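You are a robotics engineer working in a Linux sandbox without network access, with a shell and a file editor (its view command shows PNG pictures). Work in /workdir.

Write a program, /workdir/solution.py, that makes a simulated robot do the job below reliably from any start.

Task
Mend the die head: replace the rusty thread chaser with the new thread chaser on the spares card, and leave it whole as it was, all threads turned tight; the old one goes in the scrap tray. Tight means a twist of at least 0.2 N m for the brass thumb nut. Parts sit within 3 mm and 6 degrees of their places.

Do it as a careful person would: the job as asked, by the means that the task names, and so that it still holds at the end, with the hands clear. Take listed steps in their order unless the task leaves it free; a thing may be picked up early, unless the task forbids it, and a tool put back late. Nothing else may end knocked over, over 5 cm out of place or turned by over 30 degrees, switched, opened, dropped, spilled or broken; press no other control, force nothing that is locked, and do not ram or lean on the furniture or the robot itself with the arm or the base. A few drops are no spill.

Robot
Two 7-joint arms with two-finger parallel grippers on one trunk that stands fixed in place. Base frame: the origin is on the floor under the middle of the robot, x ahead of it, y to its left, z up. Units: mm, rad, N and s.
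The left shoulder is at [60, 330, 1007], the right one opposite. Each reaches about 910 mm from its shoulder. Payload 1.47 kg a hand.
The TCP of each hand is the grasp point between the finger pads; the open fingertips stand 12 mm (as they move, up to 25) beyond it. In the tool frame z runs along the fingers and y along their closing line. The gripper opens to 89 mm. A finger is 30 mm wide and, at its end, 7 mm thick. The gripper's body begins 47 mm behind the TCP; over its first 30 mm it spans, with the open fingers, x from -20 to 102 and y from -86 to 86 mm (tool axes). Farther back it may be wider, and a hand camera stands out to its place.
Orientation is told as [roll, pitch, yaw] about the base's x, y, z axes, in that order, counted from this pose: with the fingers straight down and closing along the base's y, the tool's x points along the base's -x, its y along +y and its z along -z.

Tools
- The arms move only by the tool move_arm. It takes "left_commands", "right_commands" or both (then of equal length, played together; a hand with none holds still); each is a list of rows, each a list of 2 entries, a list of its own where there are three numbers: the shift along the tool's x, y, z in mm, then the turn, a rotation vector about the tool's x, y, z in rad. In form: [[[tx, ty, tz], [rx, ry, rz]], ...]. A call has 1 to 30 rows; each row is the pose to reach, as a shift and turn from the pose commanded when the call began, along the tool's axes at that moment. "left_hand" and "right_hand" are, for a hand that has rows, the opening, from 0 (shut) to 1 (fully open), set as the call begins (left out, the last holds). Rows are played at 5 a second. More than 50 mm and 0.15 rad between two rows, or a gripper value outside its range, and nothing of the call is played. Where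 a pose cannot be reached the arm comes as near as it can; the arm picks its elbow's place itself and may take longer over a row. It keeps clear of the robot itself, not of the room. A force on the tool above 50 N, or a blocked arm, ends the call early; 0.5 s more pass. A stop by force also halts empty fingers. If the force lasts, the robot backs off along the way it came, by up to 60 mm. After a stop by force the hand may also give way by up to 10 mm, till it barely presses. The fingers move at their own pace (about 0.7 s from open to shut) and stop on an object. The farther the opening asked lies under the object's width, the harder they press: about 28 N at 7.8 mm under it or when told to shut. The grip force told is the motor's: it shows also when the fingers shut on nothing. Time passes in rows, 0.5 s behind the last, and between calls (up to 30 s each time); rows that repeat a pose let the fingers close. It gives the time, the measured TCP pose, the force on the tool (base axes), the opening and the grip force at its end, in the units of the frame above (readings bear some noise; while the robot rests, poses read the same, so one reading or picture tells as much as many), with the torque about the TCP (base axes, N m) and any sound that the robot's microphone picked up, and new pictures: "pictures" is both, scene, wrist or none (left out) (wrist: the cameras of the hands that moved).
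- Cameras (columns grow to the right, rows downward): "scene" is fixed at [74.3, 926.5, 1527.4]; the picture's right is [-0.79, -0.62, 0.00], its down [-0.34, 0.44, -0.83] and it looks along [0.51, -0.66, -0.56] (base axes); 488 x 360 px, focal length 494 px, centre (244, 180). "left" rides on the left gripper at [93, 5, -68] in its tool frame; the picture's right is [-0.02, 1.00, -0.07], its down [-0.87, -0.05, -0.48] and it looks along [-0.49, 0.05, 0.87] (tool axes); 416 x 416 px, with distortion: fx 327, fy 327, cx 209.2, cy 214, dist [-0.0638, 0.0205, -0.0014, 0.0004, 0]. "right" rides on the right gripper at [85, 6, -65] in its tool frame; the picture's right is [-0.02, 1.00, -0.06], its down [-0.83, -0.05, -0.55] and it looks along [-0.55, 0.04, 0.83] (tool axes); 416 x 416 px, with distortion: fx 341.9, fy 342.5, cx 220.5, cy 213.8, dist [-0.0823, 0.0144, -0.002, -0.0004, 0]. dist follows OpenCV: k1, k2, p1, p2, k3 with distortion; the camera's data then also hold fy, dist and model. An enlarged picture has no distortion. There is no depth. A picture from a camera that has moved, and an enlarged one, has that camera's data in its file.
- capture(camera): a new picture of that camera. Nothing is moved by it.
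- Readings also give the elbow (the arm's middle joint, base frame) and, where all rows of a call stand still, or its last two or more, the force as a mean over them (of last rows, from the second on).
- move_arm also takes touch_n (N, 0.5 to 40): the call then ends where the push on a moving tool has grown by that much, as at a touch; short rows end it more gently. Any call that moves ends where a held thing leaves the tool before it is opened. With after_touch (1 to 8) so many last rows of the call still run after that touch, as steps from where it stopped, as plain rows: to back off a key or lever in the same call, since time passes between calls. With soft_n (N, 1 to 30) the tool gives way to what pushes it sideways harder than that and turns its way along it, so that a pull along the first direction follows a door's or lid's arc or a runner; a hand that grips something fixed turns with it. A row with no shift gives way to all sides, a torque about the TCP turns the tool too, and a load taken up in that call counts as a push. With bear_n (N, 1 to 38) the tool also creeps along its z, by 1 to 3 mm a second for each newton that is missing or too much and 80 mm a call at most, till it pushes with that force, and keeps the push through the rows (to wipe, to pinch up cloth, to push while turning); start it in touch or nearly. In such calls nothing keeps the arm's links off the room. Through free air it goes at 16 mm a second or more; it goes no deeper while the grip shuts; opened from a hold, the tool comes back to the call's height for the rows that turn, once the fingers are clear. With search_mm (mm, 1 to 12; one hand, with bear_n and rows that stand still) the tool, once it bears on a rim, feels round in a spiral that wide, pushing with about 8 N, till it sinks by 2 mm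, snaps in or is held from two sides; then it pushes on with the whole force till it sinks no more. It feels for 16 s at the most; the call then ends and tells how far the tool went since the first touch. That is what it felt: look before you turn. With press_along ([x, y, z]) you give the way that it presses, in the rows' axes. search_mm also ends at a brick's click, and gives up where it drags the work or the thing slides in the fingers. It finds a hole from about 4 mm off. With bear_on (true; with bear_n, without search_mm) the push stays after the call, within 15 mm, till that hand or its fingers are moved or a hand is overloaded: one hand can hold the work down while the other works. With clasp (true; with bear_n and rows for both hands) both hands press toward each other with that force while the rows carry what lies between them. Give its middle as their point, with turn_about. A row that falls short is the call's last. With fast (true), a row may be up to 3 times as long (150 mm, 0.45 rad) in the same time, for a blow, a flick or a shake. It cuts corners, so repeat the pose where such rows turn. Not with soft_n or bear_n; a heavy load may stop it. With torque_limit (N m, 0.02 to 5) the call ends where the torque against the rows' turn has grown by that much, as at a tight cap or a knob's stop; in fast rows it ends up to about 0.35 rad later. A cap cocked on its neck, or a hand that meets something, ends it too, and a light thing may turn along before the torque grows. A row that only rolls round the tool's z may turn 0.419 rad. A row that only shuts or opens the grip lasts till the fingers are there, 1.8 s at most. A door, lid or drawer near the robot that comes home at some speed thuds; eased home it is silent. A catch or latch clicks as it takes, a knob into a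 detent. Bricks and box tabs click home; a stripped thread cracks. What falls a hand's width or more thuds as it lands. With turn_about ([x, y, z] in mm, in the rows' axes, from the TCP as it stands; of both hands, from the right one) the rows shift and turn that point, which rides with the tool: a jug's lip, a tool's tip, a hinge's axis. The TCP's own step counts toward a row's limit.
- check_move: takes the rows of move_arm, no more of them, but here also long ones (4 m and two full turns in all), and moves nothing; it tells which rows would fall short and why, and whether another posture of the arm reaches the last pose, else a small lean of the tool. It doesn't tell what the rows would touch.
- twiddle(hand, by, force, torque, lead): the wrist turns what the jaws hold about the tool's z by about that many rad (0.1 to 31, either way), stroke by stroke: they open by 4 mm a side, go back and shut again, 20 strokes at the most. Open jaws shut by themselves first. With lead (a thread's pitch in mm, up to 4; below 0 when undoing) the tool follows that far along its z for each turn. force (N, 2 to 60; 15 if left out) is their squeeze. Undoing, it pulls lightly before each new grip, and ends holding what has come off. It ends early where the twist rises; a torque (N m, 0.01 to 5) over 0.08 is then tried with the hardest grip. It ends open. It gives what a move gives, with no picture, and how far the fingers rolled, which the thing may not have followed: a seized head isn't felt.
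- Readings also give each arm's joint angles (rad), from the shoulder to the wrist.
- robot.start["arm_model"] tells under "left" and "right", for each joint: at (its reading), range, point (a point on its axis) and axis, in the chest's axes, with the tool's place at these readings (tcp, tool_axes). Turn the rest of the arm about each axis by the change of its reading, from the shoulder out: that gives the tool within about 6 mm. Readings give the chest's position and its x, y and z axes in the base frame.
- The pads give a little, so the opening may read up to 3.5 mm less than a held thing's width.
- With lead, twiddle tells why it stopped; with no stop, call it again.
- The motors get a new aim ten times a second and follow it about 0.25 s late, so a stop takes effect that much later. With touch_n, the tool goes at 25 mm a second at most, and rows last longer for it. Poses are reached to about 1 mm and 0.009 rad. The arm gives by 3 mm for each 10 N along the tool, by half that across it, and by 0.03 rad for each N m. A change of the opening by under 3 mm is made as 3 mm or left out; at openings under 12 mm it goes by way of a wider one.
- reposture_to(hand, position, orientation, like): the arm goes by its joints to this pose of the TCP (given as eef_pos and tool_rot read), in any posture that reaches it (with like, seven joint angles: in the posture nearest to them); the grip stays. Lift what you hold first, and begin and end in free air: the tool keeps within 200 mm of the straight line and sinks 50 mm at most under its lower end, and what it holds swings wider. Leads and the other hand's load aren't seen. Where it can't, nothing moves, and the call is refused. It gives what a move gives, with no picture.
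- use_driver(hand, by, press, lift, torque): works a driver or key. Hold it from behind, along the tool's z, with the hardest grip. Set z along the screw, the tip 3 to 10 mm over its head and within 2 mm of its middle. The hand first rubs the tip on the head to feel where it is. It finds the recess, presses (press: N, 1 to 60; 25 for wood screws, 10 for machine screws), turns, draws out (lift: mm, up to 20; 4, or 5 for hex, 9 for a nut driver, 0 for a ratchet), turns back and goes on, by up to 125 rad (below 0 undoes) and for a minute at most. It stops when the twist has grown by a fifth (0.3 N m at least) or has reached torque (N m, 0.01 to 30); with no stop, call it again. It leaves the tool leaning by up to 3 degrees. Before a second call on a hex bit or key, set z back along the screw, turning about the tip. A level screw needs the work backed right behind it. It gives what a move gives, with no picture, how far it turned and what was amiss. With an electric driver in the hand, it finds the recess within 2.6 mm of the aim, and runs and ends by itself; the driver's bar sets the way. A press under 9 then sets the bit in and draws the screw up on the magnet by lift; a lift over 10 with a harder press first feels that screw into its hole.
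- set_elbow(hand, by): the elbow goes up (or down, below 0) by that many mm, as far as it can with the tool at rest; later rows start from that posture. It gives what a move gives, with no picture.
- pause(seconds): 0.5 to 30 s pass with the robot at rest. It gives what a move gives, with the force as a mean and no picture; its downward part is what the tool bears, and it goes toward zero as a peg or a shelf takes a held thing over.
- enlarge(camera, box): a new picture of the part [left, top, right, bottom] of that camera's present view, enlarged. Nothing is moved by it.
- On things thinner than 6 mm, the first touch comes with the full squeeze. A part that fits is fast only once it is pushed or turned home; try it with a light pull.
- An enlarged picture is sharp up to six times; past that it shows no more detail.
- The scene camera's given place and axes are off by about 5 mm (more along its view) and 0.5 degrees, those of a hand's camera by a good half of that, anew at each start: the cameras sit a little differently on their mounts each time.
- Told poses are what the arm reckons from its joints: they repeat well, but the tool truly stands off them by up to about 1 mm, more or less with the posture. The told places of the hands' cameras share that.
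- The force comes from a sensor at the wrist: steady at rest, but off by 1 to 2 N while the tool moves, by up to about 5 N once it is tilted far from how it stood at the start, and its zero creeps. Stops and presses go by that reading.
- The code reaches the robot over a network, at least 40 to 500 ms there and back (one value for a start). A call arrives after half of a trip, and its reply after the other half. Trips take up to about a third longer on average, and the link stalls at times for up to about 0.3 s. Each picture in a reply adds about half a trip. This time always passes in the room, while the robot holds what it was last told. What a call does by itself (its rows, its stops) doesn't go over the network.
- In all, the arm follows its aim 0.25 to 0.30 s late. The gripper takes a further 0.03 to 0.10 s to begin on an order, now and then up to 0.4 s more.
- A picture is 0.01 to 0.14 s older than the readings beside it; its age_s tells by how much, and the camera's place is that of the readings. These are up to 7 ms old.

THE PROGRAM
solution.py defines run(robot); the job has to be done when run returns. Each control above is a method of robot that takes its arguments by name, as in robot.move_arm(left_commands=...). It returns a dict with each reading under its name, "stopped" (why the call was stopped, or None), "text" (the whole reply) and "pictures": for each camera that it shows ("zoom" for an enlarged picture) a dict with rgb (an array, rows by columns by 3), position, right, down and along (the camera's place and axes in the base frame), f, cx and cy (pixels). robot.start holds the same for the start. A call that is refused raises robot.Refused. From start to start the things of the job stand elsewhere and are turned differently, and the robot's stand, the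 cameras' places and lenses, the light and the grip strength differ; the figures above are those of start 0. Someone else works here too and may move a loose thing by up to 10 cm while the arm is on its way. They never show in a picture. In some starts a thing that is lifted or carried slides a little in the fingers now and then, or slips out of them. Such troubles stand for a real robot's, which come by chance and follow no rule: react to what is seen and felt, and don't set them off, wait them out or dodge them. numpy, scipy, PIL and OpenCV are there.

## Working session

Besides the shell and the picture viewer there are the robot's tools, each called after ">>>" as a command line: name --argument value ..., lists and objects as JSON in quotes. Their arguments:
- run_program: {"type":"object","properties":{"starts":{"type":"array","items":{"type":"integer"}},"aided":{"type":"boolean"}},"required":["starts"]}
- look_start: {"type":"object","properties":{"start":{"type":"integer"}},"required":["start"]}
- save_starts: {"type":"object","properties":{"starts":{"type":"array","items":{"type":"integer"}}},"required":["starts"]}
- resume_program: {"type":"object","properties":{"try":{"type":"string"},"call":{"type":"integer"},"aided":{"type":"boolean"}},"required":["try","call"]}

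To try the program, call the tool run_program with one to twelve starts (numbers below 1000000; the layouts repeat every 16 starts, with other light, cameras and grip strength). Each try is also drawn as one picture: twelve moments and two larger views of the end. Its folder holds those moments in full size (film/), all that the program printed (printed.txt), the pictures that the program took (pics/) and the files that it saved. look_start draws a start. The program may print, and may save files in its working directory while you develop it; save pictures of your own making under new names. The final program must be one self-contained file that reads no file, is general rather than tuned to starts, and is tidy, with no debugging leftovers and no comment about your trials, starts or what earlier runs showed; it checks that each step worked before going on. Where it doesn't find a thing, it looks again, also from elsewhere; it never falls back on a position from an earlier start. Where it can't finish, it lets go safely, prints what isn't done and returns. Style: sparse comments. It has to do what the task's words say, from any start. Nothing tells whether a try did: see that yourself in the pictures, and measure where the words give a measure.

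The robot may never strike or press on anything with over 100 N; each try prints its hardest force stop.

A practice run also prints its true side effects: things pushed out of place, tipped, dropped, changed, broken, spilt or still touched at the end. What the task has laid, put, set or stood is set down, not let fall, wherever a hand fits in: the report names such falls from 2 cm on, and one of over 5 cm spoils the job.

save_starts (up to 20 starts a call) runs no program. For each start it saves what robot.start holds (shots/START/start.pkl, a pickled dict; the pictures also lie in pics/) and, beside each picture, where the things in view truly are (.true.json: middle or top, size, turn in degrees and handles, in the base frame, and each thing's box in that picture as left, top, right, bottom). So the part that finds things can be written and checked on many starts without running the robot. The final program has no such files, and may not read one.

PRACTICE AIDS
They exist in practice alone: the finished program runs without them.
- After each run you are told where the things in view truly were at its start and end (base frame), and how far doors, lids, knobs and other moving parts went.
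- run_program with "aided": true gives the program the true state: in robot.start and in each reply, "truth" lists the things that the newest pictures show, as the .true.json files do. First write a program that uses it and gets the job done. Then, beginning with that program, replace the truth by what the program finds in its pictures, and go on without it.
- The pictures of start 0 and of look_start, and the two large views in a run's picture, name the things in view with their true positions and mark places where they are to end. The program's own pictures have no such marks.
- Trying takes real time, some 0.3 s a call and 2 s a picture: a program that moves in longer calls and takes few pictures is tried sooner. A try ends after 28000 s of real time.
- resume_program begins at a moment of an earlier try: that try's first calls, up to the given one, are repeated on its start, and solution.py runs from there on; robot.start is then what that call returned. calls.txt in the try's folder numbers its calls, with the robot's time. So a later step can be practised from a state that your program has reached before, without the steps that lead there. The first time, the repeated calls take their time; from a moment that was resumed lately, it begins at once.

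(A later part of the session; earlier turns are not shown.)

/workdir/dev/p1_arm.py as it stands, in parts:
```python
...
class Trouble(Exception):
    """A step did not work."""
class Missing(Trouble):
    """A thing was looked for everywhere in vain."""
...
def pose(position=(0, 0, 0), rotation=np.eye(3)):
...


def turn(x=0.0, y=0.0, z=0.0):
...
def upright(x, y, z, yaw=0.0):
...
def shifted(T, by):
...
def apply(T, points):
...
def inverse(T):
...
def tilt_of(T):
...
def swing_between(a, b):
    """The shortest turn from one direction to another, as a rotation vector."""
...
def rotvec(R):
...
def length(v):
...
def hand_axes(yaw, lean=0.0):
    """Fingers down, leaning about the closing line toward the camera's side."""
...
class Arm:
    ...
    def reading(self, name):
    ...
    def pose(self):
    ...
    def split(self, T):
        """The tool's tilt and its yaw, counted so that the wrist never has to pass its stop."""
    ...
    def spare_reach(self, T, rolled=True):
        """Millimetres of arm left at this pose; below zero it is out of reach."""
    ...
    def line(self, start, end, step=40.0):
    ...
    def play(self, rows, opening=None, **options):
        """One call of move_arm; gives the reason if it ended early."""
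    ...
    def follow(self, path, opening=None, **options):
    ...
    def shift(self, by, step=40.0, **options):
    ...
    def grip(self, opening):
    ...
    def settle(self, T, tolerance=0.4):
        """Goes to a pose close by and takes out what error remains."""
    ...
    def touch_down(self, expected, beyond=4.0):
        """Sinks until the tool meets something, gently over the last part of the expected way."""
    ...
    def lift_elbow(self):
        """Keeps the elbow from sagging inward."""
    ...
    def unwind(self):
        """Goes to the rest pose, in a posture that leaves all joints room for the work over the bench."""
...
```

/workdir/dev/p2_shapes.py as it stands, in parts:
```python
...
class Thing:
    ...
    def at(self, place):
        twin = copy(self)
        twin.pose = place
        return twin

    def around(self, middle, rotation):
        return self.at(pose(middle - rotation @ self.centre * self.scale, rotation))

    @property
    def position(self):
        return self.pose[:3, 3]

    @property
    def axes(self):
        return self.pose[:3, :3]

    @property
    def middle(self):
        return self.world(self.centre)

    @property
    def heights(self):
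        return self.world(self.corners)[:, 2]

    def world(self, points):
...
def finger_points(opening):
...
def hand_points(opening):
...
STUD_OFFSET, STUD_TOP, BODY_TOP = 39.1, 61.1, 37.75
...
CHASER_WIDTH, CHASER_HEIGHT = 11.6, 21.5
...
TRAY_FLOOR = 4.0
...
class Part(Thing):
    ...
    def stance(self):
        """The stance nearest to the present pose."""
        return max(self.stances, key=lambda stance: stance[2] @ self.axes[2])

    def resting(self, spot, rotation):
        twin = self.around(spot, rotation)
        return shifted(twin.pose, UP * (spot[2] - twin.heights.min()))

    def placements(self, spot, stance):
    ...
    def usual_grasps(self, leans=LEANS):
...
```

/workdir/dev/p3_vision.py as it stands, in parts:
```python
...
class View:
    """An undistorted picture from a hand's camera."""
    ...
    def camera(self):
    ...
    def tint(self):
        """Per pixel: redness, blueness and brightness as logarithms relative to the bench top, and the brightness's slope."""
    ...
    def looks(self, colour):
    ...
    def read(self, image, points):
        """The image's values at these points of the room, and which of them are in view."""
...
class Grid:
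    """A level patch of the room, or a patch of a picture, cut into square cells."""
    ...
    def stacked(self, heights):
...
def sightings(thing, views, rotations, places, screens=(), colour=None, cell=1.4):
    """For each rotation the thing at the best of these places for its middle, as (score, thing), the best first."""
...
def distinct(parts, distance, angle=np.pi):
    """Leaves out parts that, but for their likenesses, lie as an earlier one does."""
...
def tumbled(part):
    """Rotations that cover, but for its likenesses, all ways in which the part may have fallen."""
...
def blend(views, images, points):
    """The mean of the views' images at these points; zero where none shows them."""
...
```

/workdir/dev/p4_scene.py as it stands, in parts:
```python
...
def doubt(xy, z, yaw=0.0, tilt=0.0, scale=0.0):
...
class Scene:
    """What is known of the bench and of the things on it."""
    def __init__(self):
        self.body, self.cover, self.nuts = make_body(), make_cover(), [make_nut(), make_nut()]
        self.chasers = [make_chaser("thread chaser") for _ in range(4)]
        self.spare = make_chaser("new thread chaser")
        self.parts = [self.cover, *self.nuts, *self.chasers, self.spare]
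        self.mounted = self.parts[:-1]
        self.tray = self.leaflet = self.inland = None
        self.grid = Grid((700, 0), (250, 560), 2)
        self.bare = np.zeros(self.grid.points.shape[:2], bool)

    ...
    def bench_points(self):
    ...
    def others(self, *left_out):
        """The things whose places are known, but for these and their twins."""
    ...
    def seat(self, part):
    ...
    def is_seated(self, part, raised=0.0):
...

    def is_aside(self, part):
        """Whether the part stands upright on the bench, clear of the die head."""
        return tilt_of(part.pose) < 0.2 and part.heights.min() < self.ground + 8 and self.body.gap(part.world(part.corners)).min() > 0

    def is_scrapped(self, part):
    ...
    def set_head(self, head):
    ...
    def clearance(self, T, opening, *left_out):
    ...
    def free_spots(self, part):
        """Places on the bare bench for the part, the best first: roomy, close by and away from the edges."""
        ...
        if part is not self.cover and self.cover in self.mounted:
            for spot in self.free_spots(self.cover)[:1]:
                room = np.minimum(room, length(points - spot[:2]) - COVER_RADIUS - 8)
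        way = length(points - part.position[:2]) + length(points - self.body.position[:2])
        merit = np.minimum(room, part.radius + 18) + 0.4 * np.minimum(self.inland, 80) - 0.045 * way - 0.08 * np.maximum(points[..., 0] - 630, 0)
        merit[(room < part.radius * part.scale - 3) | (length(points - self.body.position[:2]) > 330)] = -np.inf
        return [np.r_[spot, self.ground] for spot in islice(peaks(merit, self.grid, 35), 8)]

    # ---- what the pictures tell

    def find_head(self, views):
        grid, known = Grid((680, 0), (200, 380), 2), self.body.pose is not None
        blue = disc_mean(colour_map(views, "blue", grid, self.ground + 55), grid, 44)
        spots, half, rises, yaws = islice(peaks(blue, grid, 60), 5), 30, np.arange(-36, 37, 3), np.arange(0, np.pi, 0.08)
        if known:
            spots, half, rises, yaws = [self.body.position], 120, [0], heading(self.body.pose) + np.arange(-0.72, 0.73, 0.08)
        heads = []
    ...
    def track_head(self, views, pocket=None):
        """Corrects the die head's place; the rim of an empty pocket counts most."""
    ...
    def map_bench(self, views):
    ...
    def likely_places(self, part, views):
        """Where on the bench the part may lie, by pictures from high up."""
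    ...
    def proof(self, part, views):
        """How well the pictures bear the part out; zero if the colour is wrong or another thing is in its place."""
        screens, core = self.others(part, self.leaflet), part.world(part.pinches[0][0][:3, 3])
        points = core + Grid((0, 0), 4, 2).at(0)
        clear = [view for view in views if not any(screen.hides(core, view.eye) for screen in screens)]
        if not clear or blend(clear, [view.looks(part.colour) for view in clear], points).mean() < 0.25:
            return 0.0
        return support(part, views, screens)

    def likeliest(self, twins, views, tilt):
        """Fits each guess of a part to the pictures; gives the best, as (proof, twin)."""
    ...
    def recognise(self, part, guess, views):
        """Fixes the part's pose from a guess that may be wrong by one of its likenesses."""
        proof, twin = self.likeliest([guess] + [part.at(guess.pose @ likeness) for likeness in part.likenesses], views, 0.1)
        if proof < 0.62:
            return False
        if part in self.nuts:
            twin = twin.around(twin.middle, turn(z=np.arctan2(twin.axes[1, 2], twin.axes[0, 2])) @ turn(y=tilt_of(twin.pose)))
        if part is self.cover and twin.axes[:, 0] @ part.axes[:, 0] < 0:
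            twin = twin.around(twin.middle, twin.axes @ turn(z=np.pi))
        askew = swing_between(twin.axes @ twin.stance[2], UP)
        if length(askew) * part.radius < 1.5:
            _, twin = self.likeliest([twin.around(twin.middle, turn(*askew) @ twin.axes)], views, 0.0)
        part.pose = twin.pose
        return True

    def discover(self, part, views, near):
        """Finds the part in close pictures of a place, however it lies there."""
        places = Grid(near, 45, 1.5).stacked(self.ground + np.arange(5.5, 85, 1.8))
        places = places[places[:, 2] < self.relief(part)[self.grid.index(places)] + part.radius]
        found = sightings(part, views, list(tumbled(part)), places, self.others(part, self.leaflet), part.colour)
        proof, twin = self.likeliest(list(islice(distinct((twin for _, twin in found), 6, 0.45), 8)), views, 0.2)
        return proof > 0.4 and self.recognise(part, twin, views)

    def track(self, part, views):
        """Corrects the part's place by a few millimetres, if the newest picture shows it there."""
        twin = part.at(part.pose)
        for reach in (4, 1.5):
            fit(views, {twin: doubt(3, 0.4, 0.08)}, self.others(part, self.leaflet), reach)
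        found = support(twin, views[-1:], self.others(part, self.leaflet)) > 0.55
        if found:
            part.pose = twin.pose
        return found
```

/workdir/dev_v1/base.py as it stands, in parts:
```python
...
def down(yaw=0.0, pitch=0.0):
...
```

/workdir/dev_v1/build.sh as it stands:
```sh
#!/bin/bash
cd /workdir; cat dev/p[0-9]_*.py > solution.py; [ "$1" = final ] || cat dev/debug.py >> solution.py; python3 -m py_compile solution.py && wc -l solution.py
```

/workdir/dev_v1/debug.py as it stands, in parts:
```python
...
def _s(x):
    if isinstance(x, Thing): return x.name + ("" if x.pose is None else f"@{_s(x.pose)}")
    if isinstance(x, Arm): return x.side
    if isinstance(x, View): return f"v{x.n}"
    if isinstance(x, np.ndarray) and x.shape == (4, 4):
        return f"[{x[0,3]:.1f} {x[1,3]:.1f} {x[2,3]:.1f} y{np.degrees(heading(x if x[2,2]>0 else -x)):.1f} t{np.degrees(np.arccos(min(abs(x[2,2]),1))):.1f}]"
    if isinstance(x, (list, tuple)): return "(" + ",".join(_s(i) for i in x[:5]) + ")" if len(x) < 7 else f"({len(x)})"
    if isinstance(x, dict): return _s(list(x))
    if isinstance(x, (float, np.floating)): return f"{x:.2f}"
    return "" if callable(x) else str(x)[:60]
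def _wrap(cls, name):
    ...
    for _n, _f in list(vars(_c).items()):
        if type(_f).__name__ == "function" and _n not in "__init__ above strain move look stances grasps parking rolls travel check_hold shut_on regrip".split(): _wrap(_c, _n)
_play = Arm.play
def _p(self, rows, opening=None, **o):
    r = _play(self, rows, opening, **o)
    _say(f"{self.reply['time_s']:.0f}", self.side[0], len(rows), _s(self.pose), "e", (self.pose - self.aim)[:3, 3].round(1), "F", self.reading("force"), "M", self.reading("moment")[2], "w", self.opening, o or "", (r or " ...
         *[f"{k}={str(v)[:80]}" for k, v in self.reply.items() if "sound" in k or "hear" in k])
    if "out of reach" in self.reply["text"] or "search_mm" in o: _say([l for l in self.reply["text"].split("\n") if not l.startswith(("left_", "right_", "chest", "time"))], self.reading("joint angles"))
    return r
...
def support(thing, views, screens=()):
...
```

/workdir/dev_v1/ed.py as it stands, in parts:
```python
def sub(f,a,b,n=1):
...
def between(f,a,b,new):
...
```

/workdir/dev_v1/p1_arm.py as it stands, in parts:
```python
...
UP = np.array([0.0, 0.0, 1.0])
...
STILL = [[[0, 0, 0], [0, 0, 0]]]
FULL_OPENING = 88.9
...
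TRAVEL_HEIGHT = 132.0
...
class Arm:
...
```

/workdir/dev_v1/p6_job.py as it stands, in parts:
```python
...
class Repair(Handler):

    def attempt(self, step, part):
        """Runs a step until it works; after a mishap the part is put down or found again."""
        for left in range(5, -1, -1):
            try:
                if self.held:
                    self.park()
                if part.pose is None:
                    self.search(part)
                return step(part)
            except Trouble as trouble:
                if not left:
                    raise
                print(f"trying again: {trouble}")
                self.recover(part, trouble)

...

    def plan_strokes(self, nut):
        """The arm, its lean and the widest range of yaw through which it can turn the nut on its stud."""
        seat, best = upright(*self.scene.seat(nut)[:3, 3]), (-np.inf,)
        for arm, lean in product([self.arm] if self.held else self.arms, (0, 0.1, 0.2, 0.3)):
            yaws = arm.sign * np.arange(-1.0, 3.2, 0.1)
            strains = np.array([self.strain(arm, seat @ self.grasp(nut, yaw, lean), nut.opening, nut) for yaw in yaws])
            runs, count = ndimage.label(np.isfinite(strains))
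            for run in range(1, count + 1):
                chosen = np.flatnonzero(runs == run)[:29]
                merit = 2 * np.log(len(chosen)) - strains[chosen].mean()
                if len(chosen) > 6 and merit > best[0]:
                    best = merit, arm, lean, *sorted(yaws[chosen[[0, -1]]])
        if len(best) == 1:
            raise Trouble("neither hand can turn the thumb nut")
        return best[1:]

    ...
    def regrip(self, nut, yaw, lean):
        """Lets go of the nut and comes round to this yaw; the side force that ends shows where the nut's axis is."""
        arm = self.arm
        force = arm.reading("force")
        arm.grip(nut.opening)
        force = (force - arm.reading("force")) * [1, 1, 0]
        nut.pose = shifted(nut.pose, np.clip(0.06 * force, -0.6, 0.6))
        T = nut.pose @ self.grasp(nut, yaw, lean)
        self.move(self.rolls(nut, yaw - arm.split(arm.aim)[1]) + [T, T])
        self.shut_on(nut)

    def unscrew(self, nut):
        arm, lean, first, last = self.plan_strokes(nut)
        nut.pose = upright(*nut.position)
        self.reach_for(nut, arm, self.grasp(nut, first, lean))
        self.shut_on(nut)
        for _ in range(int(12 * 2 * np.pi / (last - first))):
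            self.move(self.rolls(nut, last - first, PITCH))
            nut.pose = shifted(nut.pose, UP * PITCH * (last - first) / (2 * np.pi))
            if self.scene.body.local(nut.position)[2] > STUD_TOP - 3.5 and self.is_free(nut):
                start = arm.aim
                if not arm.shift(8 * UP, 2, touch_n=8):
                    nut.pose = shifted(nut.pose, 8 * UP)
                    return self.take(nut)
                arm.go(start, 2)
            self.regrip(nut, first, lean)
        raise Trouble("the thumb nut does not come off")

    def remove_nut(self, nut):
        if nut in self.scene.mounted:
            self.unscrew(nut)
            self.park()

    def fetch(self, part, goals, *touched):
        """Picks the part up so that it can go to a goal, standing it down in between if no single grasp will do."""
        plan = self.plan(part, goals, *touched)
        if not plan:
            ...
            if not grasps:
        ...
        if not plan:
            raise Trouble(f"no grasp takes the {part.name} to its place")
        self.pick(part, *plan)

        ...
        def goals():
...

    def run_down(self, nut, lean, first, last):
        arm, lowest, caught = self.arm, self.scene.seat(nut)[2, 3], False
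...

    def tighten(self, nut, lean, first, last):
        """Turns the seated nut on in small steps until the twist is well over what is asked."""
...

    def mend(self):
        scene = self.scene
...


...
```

```bash
cd /workdir/dev && python3 - <<'E'
from ed import *
between('p4_scene.py','    def discover(','    def track(','''    def discover(self, part, views, near):
        """Finds the part in close pictures of a place, however it lies there."""
        rotations, relief, guesses = list(tumbled(part)), self.relief(part), []

        def search(centre, half, heights, rotations):
            places = Grid(centre, half, 1.5).stacked(heights[heights > self.ground + 4])
            places = places[places[:, 2] < np.maximum(relief[self.grid.index(places)] + part.radius, places[0, 2] + 1)]
            return [twin for _, twin in sightings(part, views, rotations, places, self.others(part, self.leaflet), part.colour)]

        for rough in islice(distinct(search(near, 45, self.ground + np.arange(5.5, 85, 1.8), rotations[::5]), 20), 3):
            found = search(rough.middle, 13, rough.middle[2] + np.arange(-15, 16, 1.5), rotations)
            resting = (twin for twin in found if length(twin.askew) < 0.14)
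            twins = dict.fromkeys([*islice(distinct(resting, 5, 0.3), 4), *islice(distinct(found, 5, 0.4), 7)])
            guesses.append(self.likeliest(twins, views, 0.2))
            if guesses[-1][0] > 0.72:
                break
        proof, twin = max(guesses, key=lambda guess: guess[0], default=(0, None))
        return proof > 0.4 and self.recognise(part, twin, views)

''')
sub('p4_scene.py','''        askew = swing_between(twin.axes @ twin.stance[2], UP)
        if length(askew) * part.radius < 1.5:
            _, twin = self.likeliest([twin.around(twin.middle, turn(*askew) @ twin.axes)], views, 0.0)''','''        if length(twin.askew) * part.radius < 2:
            _, twin = self.likeliest([twin.around(twin.middle, turn(*twin.askew) @ twin.axes)], views, 0.0)''')
sub('p4_scene.py','''        if not clear or blend(''','''        if not clear or part.heights.min() < self.ground - 3.5 or blend(''')
sub('p2_shapes.py','''    def resting(self, spot, rotation):''','''    @property
    def askew(self):
        """The turn that would bring the part to rest in that stance."""
        if self.is_round:
            swing = swing_between(UP, self.axes[:, 2])
            return swing * (tilt_of(self.stance) / max(length(swing), 1e-9) - 1)
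        return swing_between(self.axes @ self.stance[2], UP)

    def resting(self, spot, rotation):''')
sub('p2_shapes.py','''        return max(self.stances, key=lambda stance: stance[2] @ self.axes[2])''','''        if self.is_round:
            return min(self.stances, key=lambda stance: abs(tilt_of(stance) - tilt_of(self.pose)))
        return max(self.stances, key=lambda stance: stance[2] @ self.axes[2])''')
E
cat > p5_hands.py <<'E'


# ---------------------------------------------------------------- moving and looking

class Mover:
    """Brings one arm at a time over the bench, and finds things with its camera."""

    def __init__(self, robot):
        self.robot, self.scene = robot, Scene()
        self.arms = [Arm(robot, "left"), Arm(robot, "right")]
        self.arm = self.arms[0]
        self.held = self.in_hand = None
        self.variety, self.chance = 0.0, np.random.default_rng(0)  # so that a second try differs from the first

    def above(self, T):
        return shifted(T, UP * max(self.scene.ground + TRAVEL_HEIGHT - T[2, 3], 0))

    def behind(self, T):
        """A pose at travelling height from which the camera sees what lies at T."""
        return self.above(T @ pose((0, 0, -60)))

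    def strain(self, arm, T, opening, *touched):
        """How awkward it is to work at this pose; infinite if it cannot be done."""
        spare = min(arm.spare_reach(T), arm.spare_reach(self.above(T)))
        if spare < 0:
            return np.inf
        gap = self.scene.clearance(T, opening, self.held, *touched)
        if gap < 0.5:
            return np.inf
        tilt, yaw = arm.split(T)
        strain = 4 * length(tilt) + 0.25 * abs(arm.sign * yaw - 0.4) + 1.5 * np.exp(-spare / 40) + np.exp(-gap / 4)
        return strain + 0.3 * (arm is not self.arm) + self.variety * self.chance.random()

    def move(self, path, opening=None, **options):
        stop = self.arm.follow(path, opening, **options)
        self.check_hold()
        if stop:
            raise Trouble(f"the {self.arm.side} arm was stopped on its way ({stop})")
        if path and length(self.arm.pose[:3, 3] - path[-1][:3, 3]) > 6:
            raise Trouble(f"the {self.arm.side} arm fell short")

    def check_hold(self):
        if self.held:
            self.held.pose = self.arm.pose @ self.in_hand
            if self.arm.opening < 6:
                part, self.held = self.held, None
                raise Trouble(f"the {part.name} slipped out of the fingers")

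    def skim(self, path):
        """Sets each pose of a path just so high that the hand and its load clear what stands on the bench."""
        scene, part = self.scene, self.held
        load = np.concatenate([part.corners * part.scale * [k, k, 1] for k in (1, 0.75, 0.5, 0.25)])
        points = np.r_[hand_points(self.arm.opening), apply(self.in_hand, load)]
        relief = np.maximum(scene.relief(part), scene.ground + 18) + 12
        clouds = [apply(T, points) for T in path]
        heights = np.array([T[2, 3] + (relief[scene.grid.index(cloud)] - cloud[:, 2]).max() for T, cloud in zip(path, clouds)])
        apart = abs(np.subtract.outer(np.arange(len(path)), np.arange(len(path))))
        heights = (heights - 16 * np.maximum(apart - 1, 0)).max(1)
        return [shifted(T, UP * (height - T[2, 3])) for T, height in zip(path, heights)]

    def travel(self, arm, T, opening=None):
        """Up, then across to T, by a detour toward the robot if the straight way is not free. A load is kept low."""
        if arm is not self.arm:
            self.retire()
            self.arm = arm
        start = self.above(arm.aim)
        for back in (0, 30, 60, 100, 160, 0):
            corners = [start, *(shifted(P, [-back, 0, 0.3 * back]) for P in (start, T) if back), T]
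            path = [start] + [P for a, b in zip(corners, corners[1:]) for P in arm.line(a, b, 14 if self.held else 45)]
            path = self.skim(path) if self.held else path
            if all(self.scene.clearance(P, arm.opening, self.held) > 0 and arm.spare_reach(P, rolled=False) > -3 for P in path[1:-1]):
                break
        if abs(path[0][2, 3] - arm.aim[2, 3]) > 1:
            self.move(arm.line(arm.aim, path[0], 16))
        arm.lift_elbow()
        self.move(path[1:] + path[-1:], opening)

    def retire(self):
        if length(self.arm.aim[:3, 3] - self.arm.rest[:3, 3]) > 10:
            try:
                self.travel(self.arm, self.arm.rest)
            except Trouble:
                if self.arm.pose[2, 3] < self.scene.ground + TRAVEL_HEIGHT - 10:
                    raise
            self.arm.unwind()

    def look(self, at=None, half=0.0):
        """A picture of the whole view, or of what lies within `half` mm of a point."""
        arm, lens = self.arm, self.arm.lens
        size = np.array(lens["rgb"].shape[1::-1])
        box = np.r_[0, 0, size]
        if at is not None:
            p = apply(inverse(arm.pose @ arm.bracket), at)
            reach = min(lens["f"] * half / p[2], size.min() / 2)
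            centre = np.clip(lens["f"] * p[:2] / p[2] + [lens["cx"], lens["cy"]], reach, size - reach)
            box = np.r_[centre - reach, centre + reach]
        picture = self.robot.enlarge(camera=arm.side, box=[int(round(value)) for value in box])["pictures"]["zoom"]
        return View(picture, arm, self.scene.bench_points(), self.held and self.held.at(arm.pose @ self.in_hand))

    def face(self, at, back, swing, arms, opening):
        """Aims a camera at a point that lies `back` mm beyond the TCP, with the wrist swung outward by about `swing`."""
        options = []
        for arm, extra, lean in product(arms, (0, 0.4, -0.4, -0.8), np.arange(0, 0.8, 0.1)):
            bearing = np.arctan2(*(at - arm.shoulder)[1::-1])
            axes = turn(lean * np.sin(bearing), -lean * np.cos(bearing)) @ hand_axes(bearing + arm.sign * (swing + extra))
            T = pose(at - axes @ [88 - 0.5 * (back + 67), 0, back], axes)
            options.append((self.strain(arm, T, FULL_OPENING) + abs(extra), arm, T))
        strain, arm, T = min(options, key=lambda option: option[0])
        if np.isfinite(strain):
            self.travel(arm, T, opening)
        return np.isfinite(strain)

    def look_round(self, at, back, half, swings=(0.0, 1.1, 2.2), openings=(80, 80, 80)):
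        """Pictures of a place from several sides."""
        views = []
        for swing, opening in zip(swings, openings):
            if self.face(at, back, swing, [self.arm] if views else self.arms, opening):
                views.append(self.look(at, half))
        return views

    def look_at_head(self, **options):
        views = self.look_round(self.scene.body.world([0, 0, 48]), 90, **options)
        if not views:
            raise Trouble("no camera can be brought to the die head")
        return views

    def sweep(self, places, openings=(80, 14, 50)):
        """Pictures from high over the bench's front edge, at these values of y."""
        views = []
        for arm in sorted(self.arms, key=lambda arm: arm is not self.arm):
            for y, opening in zip(sorted(places, key=lambda y: -arm.sign * y)[:len(places) // 2], openings):
                self.travel(arm, pose((570 if arm.sign * y > -20 else 520, y, 995), hand_axes(0.0)), opening)
                views.append(self.look())
        return views

    def calibrate(self, views):
        for arm, reach in product(self.arms, (8, 2)):
            fit([view for view in views if view.arm is arm], {}, reach=reach, calibrate=True)

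    def survey(self):
        views = self.sweep(np.clip(self.scene.body.position[1], -140, 140) + np.array([-270, -160, -55, 55, 160, 270]))
        self.scene.map_bench(views)
        return views

    def find_head(self):
        for places in ((-170, -50, 50, 170), (-330, -220, -110, 110, 220, 330)):
            views = self.sweep(places)
            self.calibrate(views)
            if self.scene.find_head(views):
                return
        raise Missing("the die head was not found")

    def measure_head(self):
        """Close pictures from three sides give the head's scale, the bench's height and the nuts' heights."""
        scene, head = self.scene, self.scene.head()
        views = self.look_at_head(half=150, openings=(80, 55, 30))
        for reach in (5, 1.5):
            fit(views, {head: doubt(4, 5, 0.05, scale=0.03)}, reach=reach, calibrate=True)
        if support(head, views) < 0.55:
            raise Trouble("the die head does not look as expected")
        scene.set_head(head)
        fit(views, {scene.cover: doubt(1, 0.2), **dict.fromkeys(scene.nuts, doubt(0.5, 2))}, [scene.body], reach=2)

    def check_head(self):
        """Close pictures of the die head, which is looked for anew if it has been moved."""
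        for _ in range(2):
            views = self.look_at_head(half=80, swings=(0.2, 1.5))
            if self.scene.track_head(views):
                return views
            self.find_head()
        raise Trouble("the die head cannot be made out")

    def locate(self, part, overview=None):
        """Looks closely where the part was last, then wherever on the bench it seems to be, then on the die head."""
        scene = self.scene

        def places(overview):
            if part.pose is not None:
                yield part.middle
            yield from scene.likely_places(part, overview or self.survey())
            if part.pose is not None:
                yield scene.body.position

        for swings, overview in (((0.0, 1.1, 2.2), overview), ((2.6, 1.6, 0.5), None)):
            for place in places(overview):
                at = np.r_[place[:2], (scene.relief(part)[scene.grid.index(place)] + scene.ground) / 2 + 10]
                views = self.look_round(at, 125, part.radius + 48, swings)
                if len(views) > 1 and scene.discover(part, views, at):
                    return scene.note(part)
        raise Missing(f"the {part.name} was not found")


# ---------------------------------------------------------------- handling

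class Plan(NamedTuple):
    arm: Arm
    grasp: Grasp
    goal: np.ndarray


class Handler(Mover):
    """Picks parts up and sets them down."""

    def __init__(self, robot):
        super().__init__(robot)
        self.grasp = None

    def picks(self, part, grasps, arms=None):
        """The grasps that can be made where the part lies, as (strain, arm, grasp), the easiest first."""
        options = [(self.strain(arm, part.pose @ grasp.tool, grasp.opening, part), arm, grasp) for arm, grasp in product(arms or self.arms, grasps)]
        return sorted((option for option in options if np.isfinite(option[0])), key=lambda option: option[0])

    def plan(self, part, grasps, goals, arms=None, suits=lambda twin: True):
        """The easiest way to take the part to one of the goals, or None."""
        least, best, suited = np.inf, None, {}
        for picking, arm, grasp in self.picks(part, grasps, arms):
            if picking + 0.5 > least:
                break
            strains = [picking + self.strain(arm, goal @ grasp.tool, grasp.opening, part) for goal in goals]
            for index in np.argsort(strains):
                if strains[index] < least and index not in suited:
                    suited[index] = suits(part.at(goals[index]))
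                if strains[index] < least and suited[index]:
                    least, best = strains[index], Plan(arm, grasp, goals[index])
        return best

    def way_out(self, part, T):
        """The shift along the pads that takes the fingers at T up and clear of the part."""
        along = UP - T[2, 1] * T[:3, 1]
        return along / along[2] * (part.heights.max() - apply(T, finger_points(self.grasp.opening))[:, 2].min() + 8)

    def reach_for(self, part, arm, grasp):
        """Brings the open fingers round the part, looking twice on the way down."""
        self.travel(arm, self.behind(part.pose @ grasp.tool), grasp.opening + 12)
        self.grasp, views = grasp, [self.look(part.middle, part.radius + 25)]
        if not self.scene.track(part, views):
            raise Trouble(f"the {part.name} is not where it was")
        out = self.way_out(part, part.pose @ grasp.tool)
        near = shifted(part.pose @ grasp.tool, out)
        self.move(arm.line(arm.aim, self.above(near)) + arm.line(self.above(near), near, 15) + [near], grasp.opening)
        views.append(self.look(part.middle, part.radius + 15))
        if not self.scene.track(part, views):
            raise Trouble(f"the {part.name} is no longer under the hand")
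        if arm.settle(shifted(part.pose @ grasp.tool, out), 1.0) or arm.settle(part.pose @ grasp.tool, 0.8):
            raise Trouble(f"the fingers met something beside the {part.name}")

    def shut_on(self, part):
        self.arm.grip(0)
        if abs(self.arm.opening - self.grasp.width) > 3.5:
            raise Trouble(f"the fingers missed the {part.name}")

    def take(self, part):
        """Notes how the gripped part sits in the hand; the jaws have centred and squared it."""
        view, tool = self.look(part.middle, part.radius + 12), self.grasp.tool
        off = (inverse(view.tool) @ part.pose @ tool)[:3, 3] * [1, 0, 1]
        part.pose = view.tool @ pose(off) @ inverse(tool)
        spread = np.array([1.2, 0, 0.3, 0, 0, 0.04 * (part is self.scene.cover), 0])
        fit([view], {part: spread}, self.scene.others(part, self.scene.leaflet), reach=2, frame=view.tool[:3, :3])
        self.held, self.in_hand = part, inverse(view.tool) @ part.pose
        if part in self.scene.mounted:
            self.scene.mounted.remove(part)

    def pick(self, part, plan):
        arm = plan.arm
        self.reach_for(part, arm, plan.grasp)
        self.shut_on(part)
        self.take(part)
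        self.move(arm.line(arm.aim, shifted(arm.aim, 18 * UP), 4), touch_n=25)

    def check_slide(self):
        """Looks at the held part and notes how it now sits, should it have slid."""
        part = self.held
        view = self.look(part.middle, part.radius + 14)
        part.pose = view.tool @ self.in_hand
        spread = np.array([1.5, 0, 3, 0, 0.06, 0.02 * (part is self.scene.cover), 0])
        twins = [part.at(shifted(part.pose, -way * UP)) for way in (0, 3, 6)]
        for twin in twins:
            fit([view], {twin: spread}, reach=3, frame=view.tool[:3, :3])
        proofs = [support(part, [view]) + 0.05] + [support(twin, [view]) for twin in twins]
        if max(proofs) < 0.45:
            raise Trouble(f"the {part.name} does not sit in the fingers as it should")
        part.pose = [part, *twins][np.argmax(proofs)].pose
        self.in_hand = inverse(view.tool) @ part.pose

    def carry(self, goal):
        """Takes the held part to above the goal."""
        self.travel(self.arm, self.above(goal @ inverse(self.in_hand)))

    def release(self, part):
        arm = self.arm
        arm.grip(self.grasp.opening)
        self.held = None
        self.move(arm.line(arm.aim, shifted(arm.aim, self.way_out(part, arm.aim)), 5), touch_n=15)

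    def set_down(self, goal, tolerance=3.5):
        """Lowers the held part to the goal and lets go if it comes to rest at that height."""
        arm, part, T = self.arm, self.held, goal @ inverse(self.in_hand)
        self.move(arm.line(arm.aim, shifted(T, 28 * UP), 12))
        touched = arm.touch_down(28)
        self.check_hold()
        if not touched or abs(arm.pose[2, 3] - T[2, 3]) > tolerance:
            return False
        part.pose = pose(part.position, goal[:3, :3])
        self.release(part)
        return True

    def check_standing(self, part):
        self.travel(self.arm, self.behind(self.arm.aim), self.grasp.opening + 12)
        if not self.scene.track(part, [self.look(part.middle, part.radius + 25)]):
            raise Trouble(f"the {part.name} did not stay as it was set down")

    def park(self):
        """Sets the held part down on a free spot of the bench."""
        arm, part, tolerance = self.arm, self.held, 3.5

        def effort(goal):
            T = goal @ inverse(self.in_hand)
            return self.strain(arm, shifted(T, 2 * UP), self.grasp.opening) + 0.4 * length(rotvec((inverse(arm.aim) @ T)[:3, :3]))

        for spot in self.scene.free_spots(part):
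            goal = min(part.placements(spot, self.grasp.stance), key=effort)
            if np.isfinite(effort(goal)):
                self.carry(goal)
                try:
                    self.check_slide()
                except Trouble:
                    tolerance += 10
                if self.set_down(goal, tolerance):
                    return self.check_standing(part)
                tolerance += 4
        raise Trouble(f"there is no place to put the {part.name} down")

    def can_right(self, part):
        better = (stance for stance in part.stances if tilt_of(stance) < tilt_of(part.pose) - 0.1)
        return any(self.picks(part, part.grasps(stance)) for stance in better)

    def restand(self, part, route):
        """Moves the part to a free spot, as near to upright as one grasp allows, and so that it can go on from there."""
        stances = [stance for stance in part.stances if tilt_of(stance) < tilt_of(part.stance) + 0.1]
        spots = self.scene.free_spots(part)
        for stance in stances:
            grasps = part.grasps(stance)
            for spot in spots:
                plan = self.plan(part, grasps, part.placements(spot, stance), suits=lambda twin: bool(route(twin) or self.can_right(twin)))
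                if plan:
                    self.pick(part, plan)
                    self.carry(plan.goal)
                    self.check_slide()
                    if not self.set_down(plan.goal):
                        raise Trouble(f"something is in the way of the {part.name}")
                    return self.check_standing(part)
        raise Trouble(f"neither hand can grip the {part.name} as it lies")

    def fetch(self, part, route):
        """Picks the part up by the plan that `route` gives for it; as long as there is none, it is stood elsewhere."""
        for _ in range(4):
            plan = route(part)
            if plan:
                self.pick(part, plan)
                return plan.goal
            self.restand(part, route)
            self.retire()
        raise Trouble(f"no grasp takes the {part.name} to its place")

    def offer(self, part, rim):
        """Lines the held part up over its seat, its foot just above the height `rim`; gives the way down to the seat."""
        scene, arm = self.scene, self.arm
        self.carry(scene.seat(part))
        views, depth = [], rim * part.scale - (scene.seat(part)[2, 3] - scene.ground)
        for gap in (10, 4):
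            views.append(self.look())
            self.check_slide()
            if not scene.track_head(views, scene.seat(part) if part in scene.chasers else None):
                raise Trouble("the die head is not where it was")
            T = shifted(scene.seat(part) @ inverse(self.in_hand), (depth + gap) * UP)
            self.move(arm.line(arm.aim, T, 8) + [T])
        stop = arm.settle(T)
        self.check_hold()
        if stop:
            raise Trouble(f"the {part.name} met something above its seat")
        return depth + gap
E
python3 - <<'E'
from ed import *
sub('p4_scene.py','''    def is_aside(self, part):''','''    def note(self, part):
        """Counts the part as mounted if it was seen in its seat or, for a nut, anywhere on its stud."""
        self.mounted = [other for other in self.mounted if other is not part] + [part] * bool(self.is_seated(part, 9 * (part in self.nuts)))

    def is_aside(self, part):''')
between('p6_job.py','    def attempt(','    def plan_strokes','''    def attempt(self, step, part=None):
        """Runs a step until it works; after a mishap the hand is freed and the part is found anew."""
        for mishaps in range(9):
            self.variety = 0.3 * mishaps
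            try:
                if mishaps:
                    self.free_hand()
                self.retire()
                if mishaps and part:
                    self.check_head()
                    self.locate(part)
                return step(part) if part else step()
            except Missing:
                raise
            except (Trouble, self.robot.Refused) as trouble:
                print(f"mishap: {trouble}")
        raise Trouble("too many mishaps")

    def free_hand(self):
        arm = self.arm
        arm.play(STILL * 3)
        arm.aim = arm.pose
        self.check_hold()
        if self.held:
            self.park()
        elif arm.reading("grip_force") > 5 and arm.opening > 2:
            arm.grip(arm.opening + 6)

''')
s=open('p6_job.py').read()
s=s.replace('''self.strain(arm, seat @ self.grasp(nut, yaw, lean), nut.opening, nut) for yaw in yaws])''','''self.strain(arm, seat @ grasp.tool, grasp.opening, nut) for grasp in (nut.grasp(yaw, lean) for yaw in yaws)])''')
s=s.replace('product([self.arm] if self.held else self.arms, (0, 0.1, 0.2, 0.3))','product(self.arms, (0, 0.1, 0.2, 0.3))')
s=s.replace('''        arm.grip(nut.opening)
        force =''','''        arm.grip(self.grasp.opening)
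        force =''')
s=s.replace('''        T = nut.pose @ self.grasp(nut, yaw, lean)
''','''        self.grasp = nut.grasp(yaw, lean)
        T = nut.pose @ self.grasp.tool
''')
s=s.replace('self.reach_for(nut, arm, self.grasp(nut, first, lean))','self.reach_for(nut, arm, nut.grasp(first, lean))')
s=s.replace('''                    nut.pose = shifted(nut.pose, 8 * UP)
''','''                    nut.pose = upright(*nut.position + 8 * UP, last - first)
''')
open('p6_job.py','w').write(s)
between('p6_job.py','    def remove_nut(','    def run_down','''    def remove(self, part):
        """Takes a nut or the cover off and stands it on the bench."""
        scene = self.scene
        if part in scene.nuts and part in scene.mounted:
            self.unscrew(part)
            self.park()
        for _ in range(4):
            if scene.is_aside(part):
                return
            self.retire()
            self.restand(part, scene.is_aside)
        raise Trouble(f"the {part.name} does not come to stand")

    def find_rusty(self):
        scene, views = self.scene, self.check_head()
        fit(views, dict.fromkeys(scene.chasers, doubt(0.5, 0.2, 0.02)), [scene.body], reach=1.5)
        warmth = []
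        for chaser in scene.chasers:
            top = chaser.world(Grid((0, 0), (10, 3), 1).at(CHASER_HEIGHT))
            warmth.append(np.median(blend(views, [view.tint[..., 0] - view.tint[..., 1] for view in views], top)))
        if max(warmth) < sorted(warmth)[-2] + 0.2:
            raise Trouble("none of the thread chasers looks rusty")
        rusty = scene.rusty = scene.chasers[np.argmax(warmth)]
        rusty.name, rusty.colour = "rusty thread chaser", "rust"

    def scrap(self, rusty):
        scene = self.scene
        if not scene.tray:
            self.survey()
        if not scene.tray:
            raise Trouble("the scrap tray was not found")
        if scene.is_scrapped(rusty):
            return
        floor = scene.tray.world([0, 0, TRAY_FLOOR])
        goal = self.fetch(rusty, lambda twin: self.plan(twin, twin.grasps(twin.stance), twin.placements(floor, twin.stance)))
        self.carry(goal)
        view = self.look()
        red, seen = view.read(np.float32(view.looks("red")), floor + Grid((0, 0), 22, 2).at(0))
        if red[seen].sum() < 0.8 * max(seen.sum(), 1):
            scene.tray = None
            raise Trouble("the scrap tray is not where it was")
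        self.check_slide()
        if not self.set_down(goal, 7):
            raise Trouble("the rusty thread chaser did not reach the tray's floor")

    def check_seated(self, part):
        scene, views = self.scene, self.check_head()
        if not scene.recognise(part, part.at(part.pose), views) or not scene.is_seated(part):
            raise Trouble(f"the {part.name} does not sit right")

    def insert(self, part):
        """Puts the new chaser into its pocket, or the cover over the studs."""
        scene = self.scene
        if part in scene.mounted:
            return
        self.fetch(part, lambda twin: self.plan(twin, twin.usual_grasps(), [scene.seat(part)]))
        arm = self.arm
        for _ in range(3):
            depth = self.offer(part, STUD_TOP if part is scene.cover else BODY_TOP)
            bottom = arm.aim[2, 3] - depth
            for push in (4, 9):
                if arm.pose[2, 3] > bottom + 2:
                    arm.follow([shifted(arm.aim, -way * UP) for way in np.arange(1, arm.aim[2, 3] - bottom + 4)], touch_n=push)
                    self.check_hold()
            if arm.pose[2, 3] > bottom + depth - 6.5:
                found = arm.play(STILL * 5, bear_n=8, search_mm=2.5)
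                self.check_hold()
                if not found:
                    arm.shift(20 * UP, 4)
                    arm.aim = arm.pose
            if arm.pose[2, 3] < bottom + 3:
                part.pose = scene.seat(part)
                scene.note(part)
                self.release(part)
                return self.check_seated(part)
        raise Trouble(f"the {part.name} does not go home")

    def fit_nut(self, nut):
        scene = self.scene
        if nut in scene.mounted and not scene.is_seated(nut):
            self.remove(nut)
        arm, lean, last, first = self.plan_strokes(nut)
        if nut in scene.mounted:
            nut.pose = upright(*nut.position)
            self.reach_for(nut, arm, nut.grasp(first, lean))
        else:
            self.fetch(nut, lambda twin: self.plan(twin, twin.usual_grasps([lean]), twin.placements(scene.seat(nut)[:3, 3], turn()), [arm]))
            self.in_hand = self.in_hand @ upright(0, 0, 0, arm.split(scene.seat(nut) @ inverse(self.in_hand))[1] - first)
            self.offer(nut, STUD_TOP)
            touched = arm.touch_down(4)
            self.check_hold()
            if not touched:
                raise Trouble("the thumb nut missed its stud")
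            nut.pose, self.held = upright(*scene.seat(nut)[:2, 3], nut.position[2]), None
            scene.mounted.append(nut)
            arm.shift(-1.5 * UP)
            self.run_down(nut, lean, first, last)
        self.tighten(nut, lean, first, last)
        self.check_seated(nut)

''')
sub('p6_job.py','''        arm.grip(nut.opening)
        self.move(arm.line(arm.aim, shifted(arm.aim, 16 * UP), 5), touch_n=15)
''','''        self.release(nut)
''')
between('p6_job.py','    def mend(self):',None,'''    def take_stock(self):
        """Finds the die head, the tray and the new chaser."""
        self.scene = Scene()
        self.find_head()
        views = self.survey()
        self.calibrate(views)
        self.measure_head()
        self.locate(self.scene.spare, views)

    def mend(self):
        """Does the job, and yields after each of its stages."""
        for arm in self.arms:
            arm.unwind()
        self.attempt(self.take_stock)
        scene = self.scene
        for part in (*scene.nuts, scene.cover):
            self.attempt(self.remove, part)
        yield
        self.attempt(self.find_rusty)
        self.attempt(self.scrap, scene.rusty)
        yield
        scene.chasers[scene.chasers.index(scene.rusty)] = scene.spare
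        for step, part in zip((self.insert, self.insert, self.fit_nut, self.fit_nut), (scene.spare, scene.cover, *scene.nuts)):
            self.attempt(step, part)
            yield

    def stand_down(self):
        """Puts down what is still held, at worst right where it is, and takes the hand away."""
        try:
            self.free_hand()
        except (Trouble, self.robot.Refused):
            if self.held:
                self.arm.touch_down(self.held.heights.min() - self.scene.ground)
                self.release(self.held)
        self.retire()


def run(robot):
    repair = Repair(robot)
    to_do = ["open the die head", "scrap the rusty thread chaser", "put in the new thread chaser", "put the cover back",
             "screw on the first thumb nut", "screw on the second thumb nut"]
    try:
        for _ in repair.mend():
            del to_do[0]
        print("done: the die head is mended")
    except (Trouble, robot.Refused) as trouble:
        print(f"stopped, as {trouble}; not done: {', '.join(to_do)}")
    try:
        repair.stand_down()
    except (Trouble, robot.Refused) as trouble:
        print(f"the hand is not clear: {trouble}")
''')
sub('p4_scene.py','self.tray = self.leaflet = self.inland = None','self.rusty = self.tray = self.leaflet = self.inland = None')
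sub('debug.py','"__init__ above strain move look stances grasps parking rolls travel check_hold shut_on regrip".split(): _wrap(_c, _n)','''"__init__ above behind skim way_out picks can_right plan face mend strain move look rolls travel check_hold shut_on regrip is_free".split(): _wrap(_c, _n)
for _n in "discover recognise likely_places track_head".split(): _wrap(Scene, _n)''')
sub('debug.py','''    if isinstance(x, View): return''','''    if isinstance(x, Grasp): return f"G{_s(x.tool)}w{x.width:.1f}"
    if isinstance(x, View): return''')
sub('debug.py','''"w", self.opening, o or "", (r or "")[:150],''','''"w", self.opening, "j", self.reading("joint angles")[:3].round(1), o or "", (r or "")[11:75],''')
sub('debug.py','''t{np.degrees(np.arccos(min(abs(x[2,2]),1))):.1f}]"''','''t{np.degrees(tilt_of(x)):.1f}]"''')
E
./build.sh
```

```text
1749 solution.py
```

>>> run_program --starts '[2,6,7,8]'

```text
start 2: the program ran to its end; ended at 928 s after 547 calls; force stops 0; side effects: none; picture: runs/022_start2/film.png
truly, at the start (base frame, mm): die head body middle [632.0, 94.0, 774.0], turned -80.0 degrees; thread chaser middle [617.0, 73.0, 780.0], turned -125.0 degrees; thread chaser middle [678.0, -129.0, 754.0], turned 64.0 degrees; thread chaser middle [610.0, 110.0, 780.0], turned 145.0 degrees; die head cover middle [632.0, 94.0, 800.0], turned -80.0 degrees; brass thumb nut middle [625.0, 134.0, 810.0], turned -101.0 degrees; brass thumb nut middle [639.0, 55.0, 812.0], turned -37.0 degrees; scrap tray top [603.0, 246.0, 747.0], turned -165.0 degrees; spares card middle [646.0, -58.0, 746.0], turned -86.0 degrees; scrap tray middle [603.0, 246.0, 755.0], turned -165.0 degrees
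truly, at the end (base frame, mm): die head body middle [632.0, 94.0, 774.0], turned -80.0 degrees; thread chaser middle [647.0, 116.0, 780.0], turned 55.0 degrees; thread chaser middle [610.0, 110.0, 780.0], turned 145.0 degrees; die head cover middle [631.0, 95.0, 800.0], turned -80.0 degrees; brass thumb nut middle [625.0, 134.0, 809.0], turned 0.0 degrees; brass thumb nut middle [639.0, 55.0, 809.0], turned 84.0 degrees; rusty thread chaser middle [605.0, 247.0, 758.0], turned -155.0 degrees; scrap tray top [603.0, 246.0, 747.0], turned -165.0 degrees; scrap tray middle [603.0, 246.0, 755.0], turned -165.0 degrees; spares card middle [646.0, -58.0, 746.0], turned -86.0 degrees
done: the die head is mended

start 6: the program ran to its end; ended at 888 s after 481 calls; force stops 0; side effects: none; picture: runs/022_start6/film.png
truly, at the start (base frame, mm): die head body middle [646.0, -127.0, 769.0], turned -68.0 degrees; thread chaser middle [562.0, -1.0, 749.0], turned -99.0 degrees; die head cover middle [645.0, -127.0, 794.0], turned -69.0 degrees; brass thumb nut middle [631.0, -91.0, 804.0], turned -83.0 degrees; brass thumb nut middle [660.0, -164.0, 804.0], turned -127.0 degrees; scrap tray top [686.0, 94.0, 742.0], turned -117.0 degrees; spares card middle [661.0, -309.0, 742.0], turned -53.0 degrees; scrap tray middle [686.0, 94.0, 750.0], turned -117.0 degrees; leaflet middle [878.0, -174.0, 882.0], turned -92.0 degrees
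truly, at the end (base frame, mm): die head body middle [646.0, -127.0, 769.0], turned -68.0 degrees; thread chaser middle [635.0, -151.0, 775.0], turned -113.0 degrees; thread chaser middle [669.0, -138.0, 775.0], turned -23.0 degrees; thread chaser middle [656.0, -104.0, 775.0], turned 66.0 degrees; die head cover middle [645.0, -127.0, 794.0], turned -69.0 degrees; brass thumb nut middle [631.0, -91.0, 803.0], turned 56.0 degrees; brass thumb nut middle [660.0, -164.0, 803.0], turned 48.0 degrees; rusty thread chaser middle [686.0, 94.0, 753.0], turned 37.0 degrees; scrap tray top [686.0, 94.0, 742.0], turned -117.0 degrees; spares card middle [661.0, -309.0, 742.0], turned -53.0 degrees; scrap tray middle [686.0, 94.0, 750.0], turned -117.0 degrees
done: the die head is mended

start 7: the program ran to its end; ended at 930 s after 418 calls; force stops 0; side effects: none; picture: runs/022_start7/film.png
truly, at the start (base frame, mm): die head body middle [651.0, -39.0, 767.0], turned -78.0 degrees; thread chaser middle [637.0, -61.0, 773.0], turned -123.0 degrees; thread chaser middle [693.0, -236.0, 748.0], turned -124.0 degrees; die head cover middle [651.0, -39.0, 793.0], turned -78.0 degrees; brass thumb nut middle [643.0, -1.0, 804.0], turned 178.0 degrees; brass thumb nut middle [660.0, -77.0, 802.0], turned 35.0 degrees; rusty thread chaser middle [665.0, -17.0, 773.0], turned 57.0 degrees; scrap tray top [613.0, 252.0, 741.0], turned -109.0 degrees; spares card middle [673.0, -163.0, 740.0], turned -75.0 degrees; leaflet middle [892.0, -37.0, 872.0], turned -86.0 degrees; scrap tray middle [613.0, 252.0, 749.0], turned -109.0 degrees
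truly, at the end (base frame, mm): die head body middle [652.0, -40.0, 767.0], turned -77.0 degrees; thread chaser middle [693.0, -236.0, 748.0], turned -124.0 degrees; die head cover middle [652.0, -39.0, 793.0], turned -77.0 degrees; brass thumb nut middle [632.0, -234.0, 749.0], turned -87.0 degrees; brass thumb nut middle [632.0, -160.0, 752.0], turned 14.0 degrees; scrap tray top [613.0, 252.0, 741.0], turned -109.0 degrees; scrap tray middle [613.0, 252.0, 749.0], turned -109.0 degrees; spares card middle [684.0, -166.0, 740.0], turned -76.0 degrees
mishap: the right arm fell short
mishap: the right arm fell short
mishap: the thumb nut slipped out of the fingers
mishap: the fingers met something beside the thumb nut
mishap: the fingers met something beside the thumb nut
mishap: the fingers met something beside the thumb nut
mishap: the fingers met something beside the thumb nut
mishap: the fingers met something beside the thumb nut
mishap: the fingers met something beside the thumb nut
stopped, as too many mishaps; not done: open the die head, scrap the rusty thread chaser, put in the new thread chaser, put the cover back, screw on the first thumb nut, screw on the second thumb nut

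start 8: the program ran to its end; ended at 770 s after 350 calls; force stops 0; side effects: none; picture: runs/022_start8/film.png
truly, at the start (base frame, mm): die head body middle [648.0, 70.0, 761.0], turned -105.0 degrees; thread chaser middle [626.0, 57.0, 766.0], turned -150.0 degrees; thread chaser middle [674.0, 184.0, 741.0], turned 121.0 degrees; die head cover middle [648.0, 70.0, 786.0], turned -105.0 degrees; brass thumb nut middle [659.0, 107.0, 794.0], turned -105.0 degrees; brass thumb nut middle [638.0, 32.0, 794.0], turned -105.0 degrees; scrap tray top [603.0, 322.0, 734.0], turned -74.0 degrees; spares card middle [643.0, -91.0, 733.0], turned -95.0 degrees
truly, at the end (base frame, mm): die head body middle [648.0, 70.0, 761.0], turned -105.0 degrees; thread chaser middle [626.0, 57.0, 766.0], turned -150.0 degrees; thread chaser middle [661.0, 47.0, 766.0], turned -60.0 degrees; thread chaser middle [671.0, 82.0, 766.0], turned 30.0 degrees; thread chaser middle [734.0, 252.0, 741.0], turned 136.0 degrees; die head cover middle [745.0, -142.0, 739.0], turned -163.0 degrees; brass thumb nut middle [615.0, 174.0, 742.0], turned -11.0 degrees; brass thumb nut middle [630.0, -20.0, 742.0], turned -11.0 degrees; rusty thread chaser middle [603.0, 322.0, 745.0], turned 30.0 degrees; scrap tray top [603.0, 322.0, 734.0], turned -74.0 degrees; scrap tray middle [603.0, 322.0, 743.0], turned -74.0 degrees; spares card middle [643.0, -91.0, 733.0], turned -95.0 degrees
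mishap: the new thread chaser is no longer under the hand
mishap: the fingers met something beside the new thread chaser
mishap: neither hand can grip the new thread chaser as it lies
mishap: neither hand can grip the new thread chaser as it lies
mishap: neither hand can grip the new thread chaser as it lies
mishap: neither hand can grip the new thread chaser as it lies
mishap: neither hand can grip the new thread chaser as it lies
mishap: neither hand can grip the new thread chaser as it lies
mishap: neither hand can grip the new thread chaser as it lies
stopped, as too many mishaps; not done: put in the new thread chaser, put the cover back, screw on the first thumb nut, screw on the second thumb nut
```

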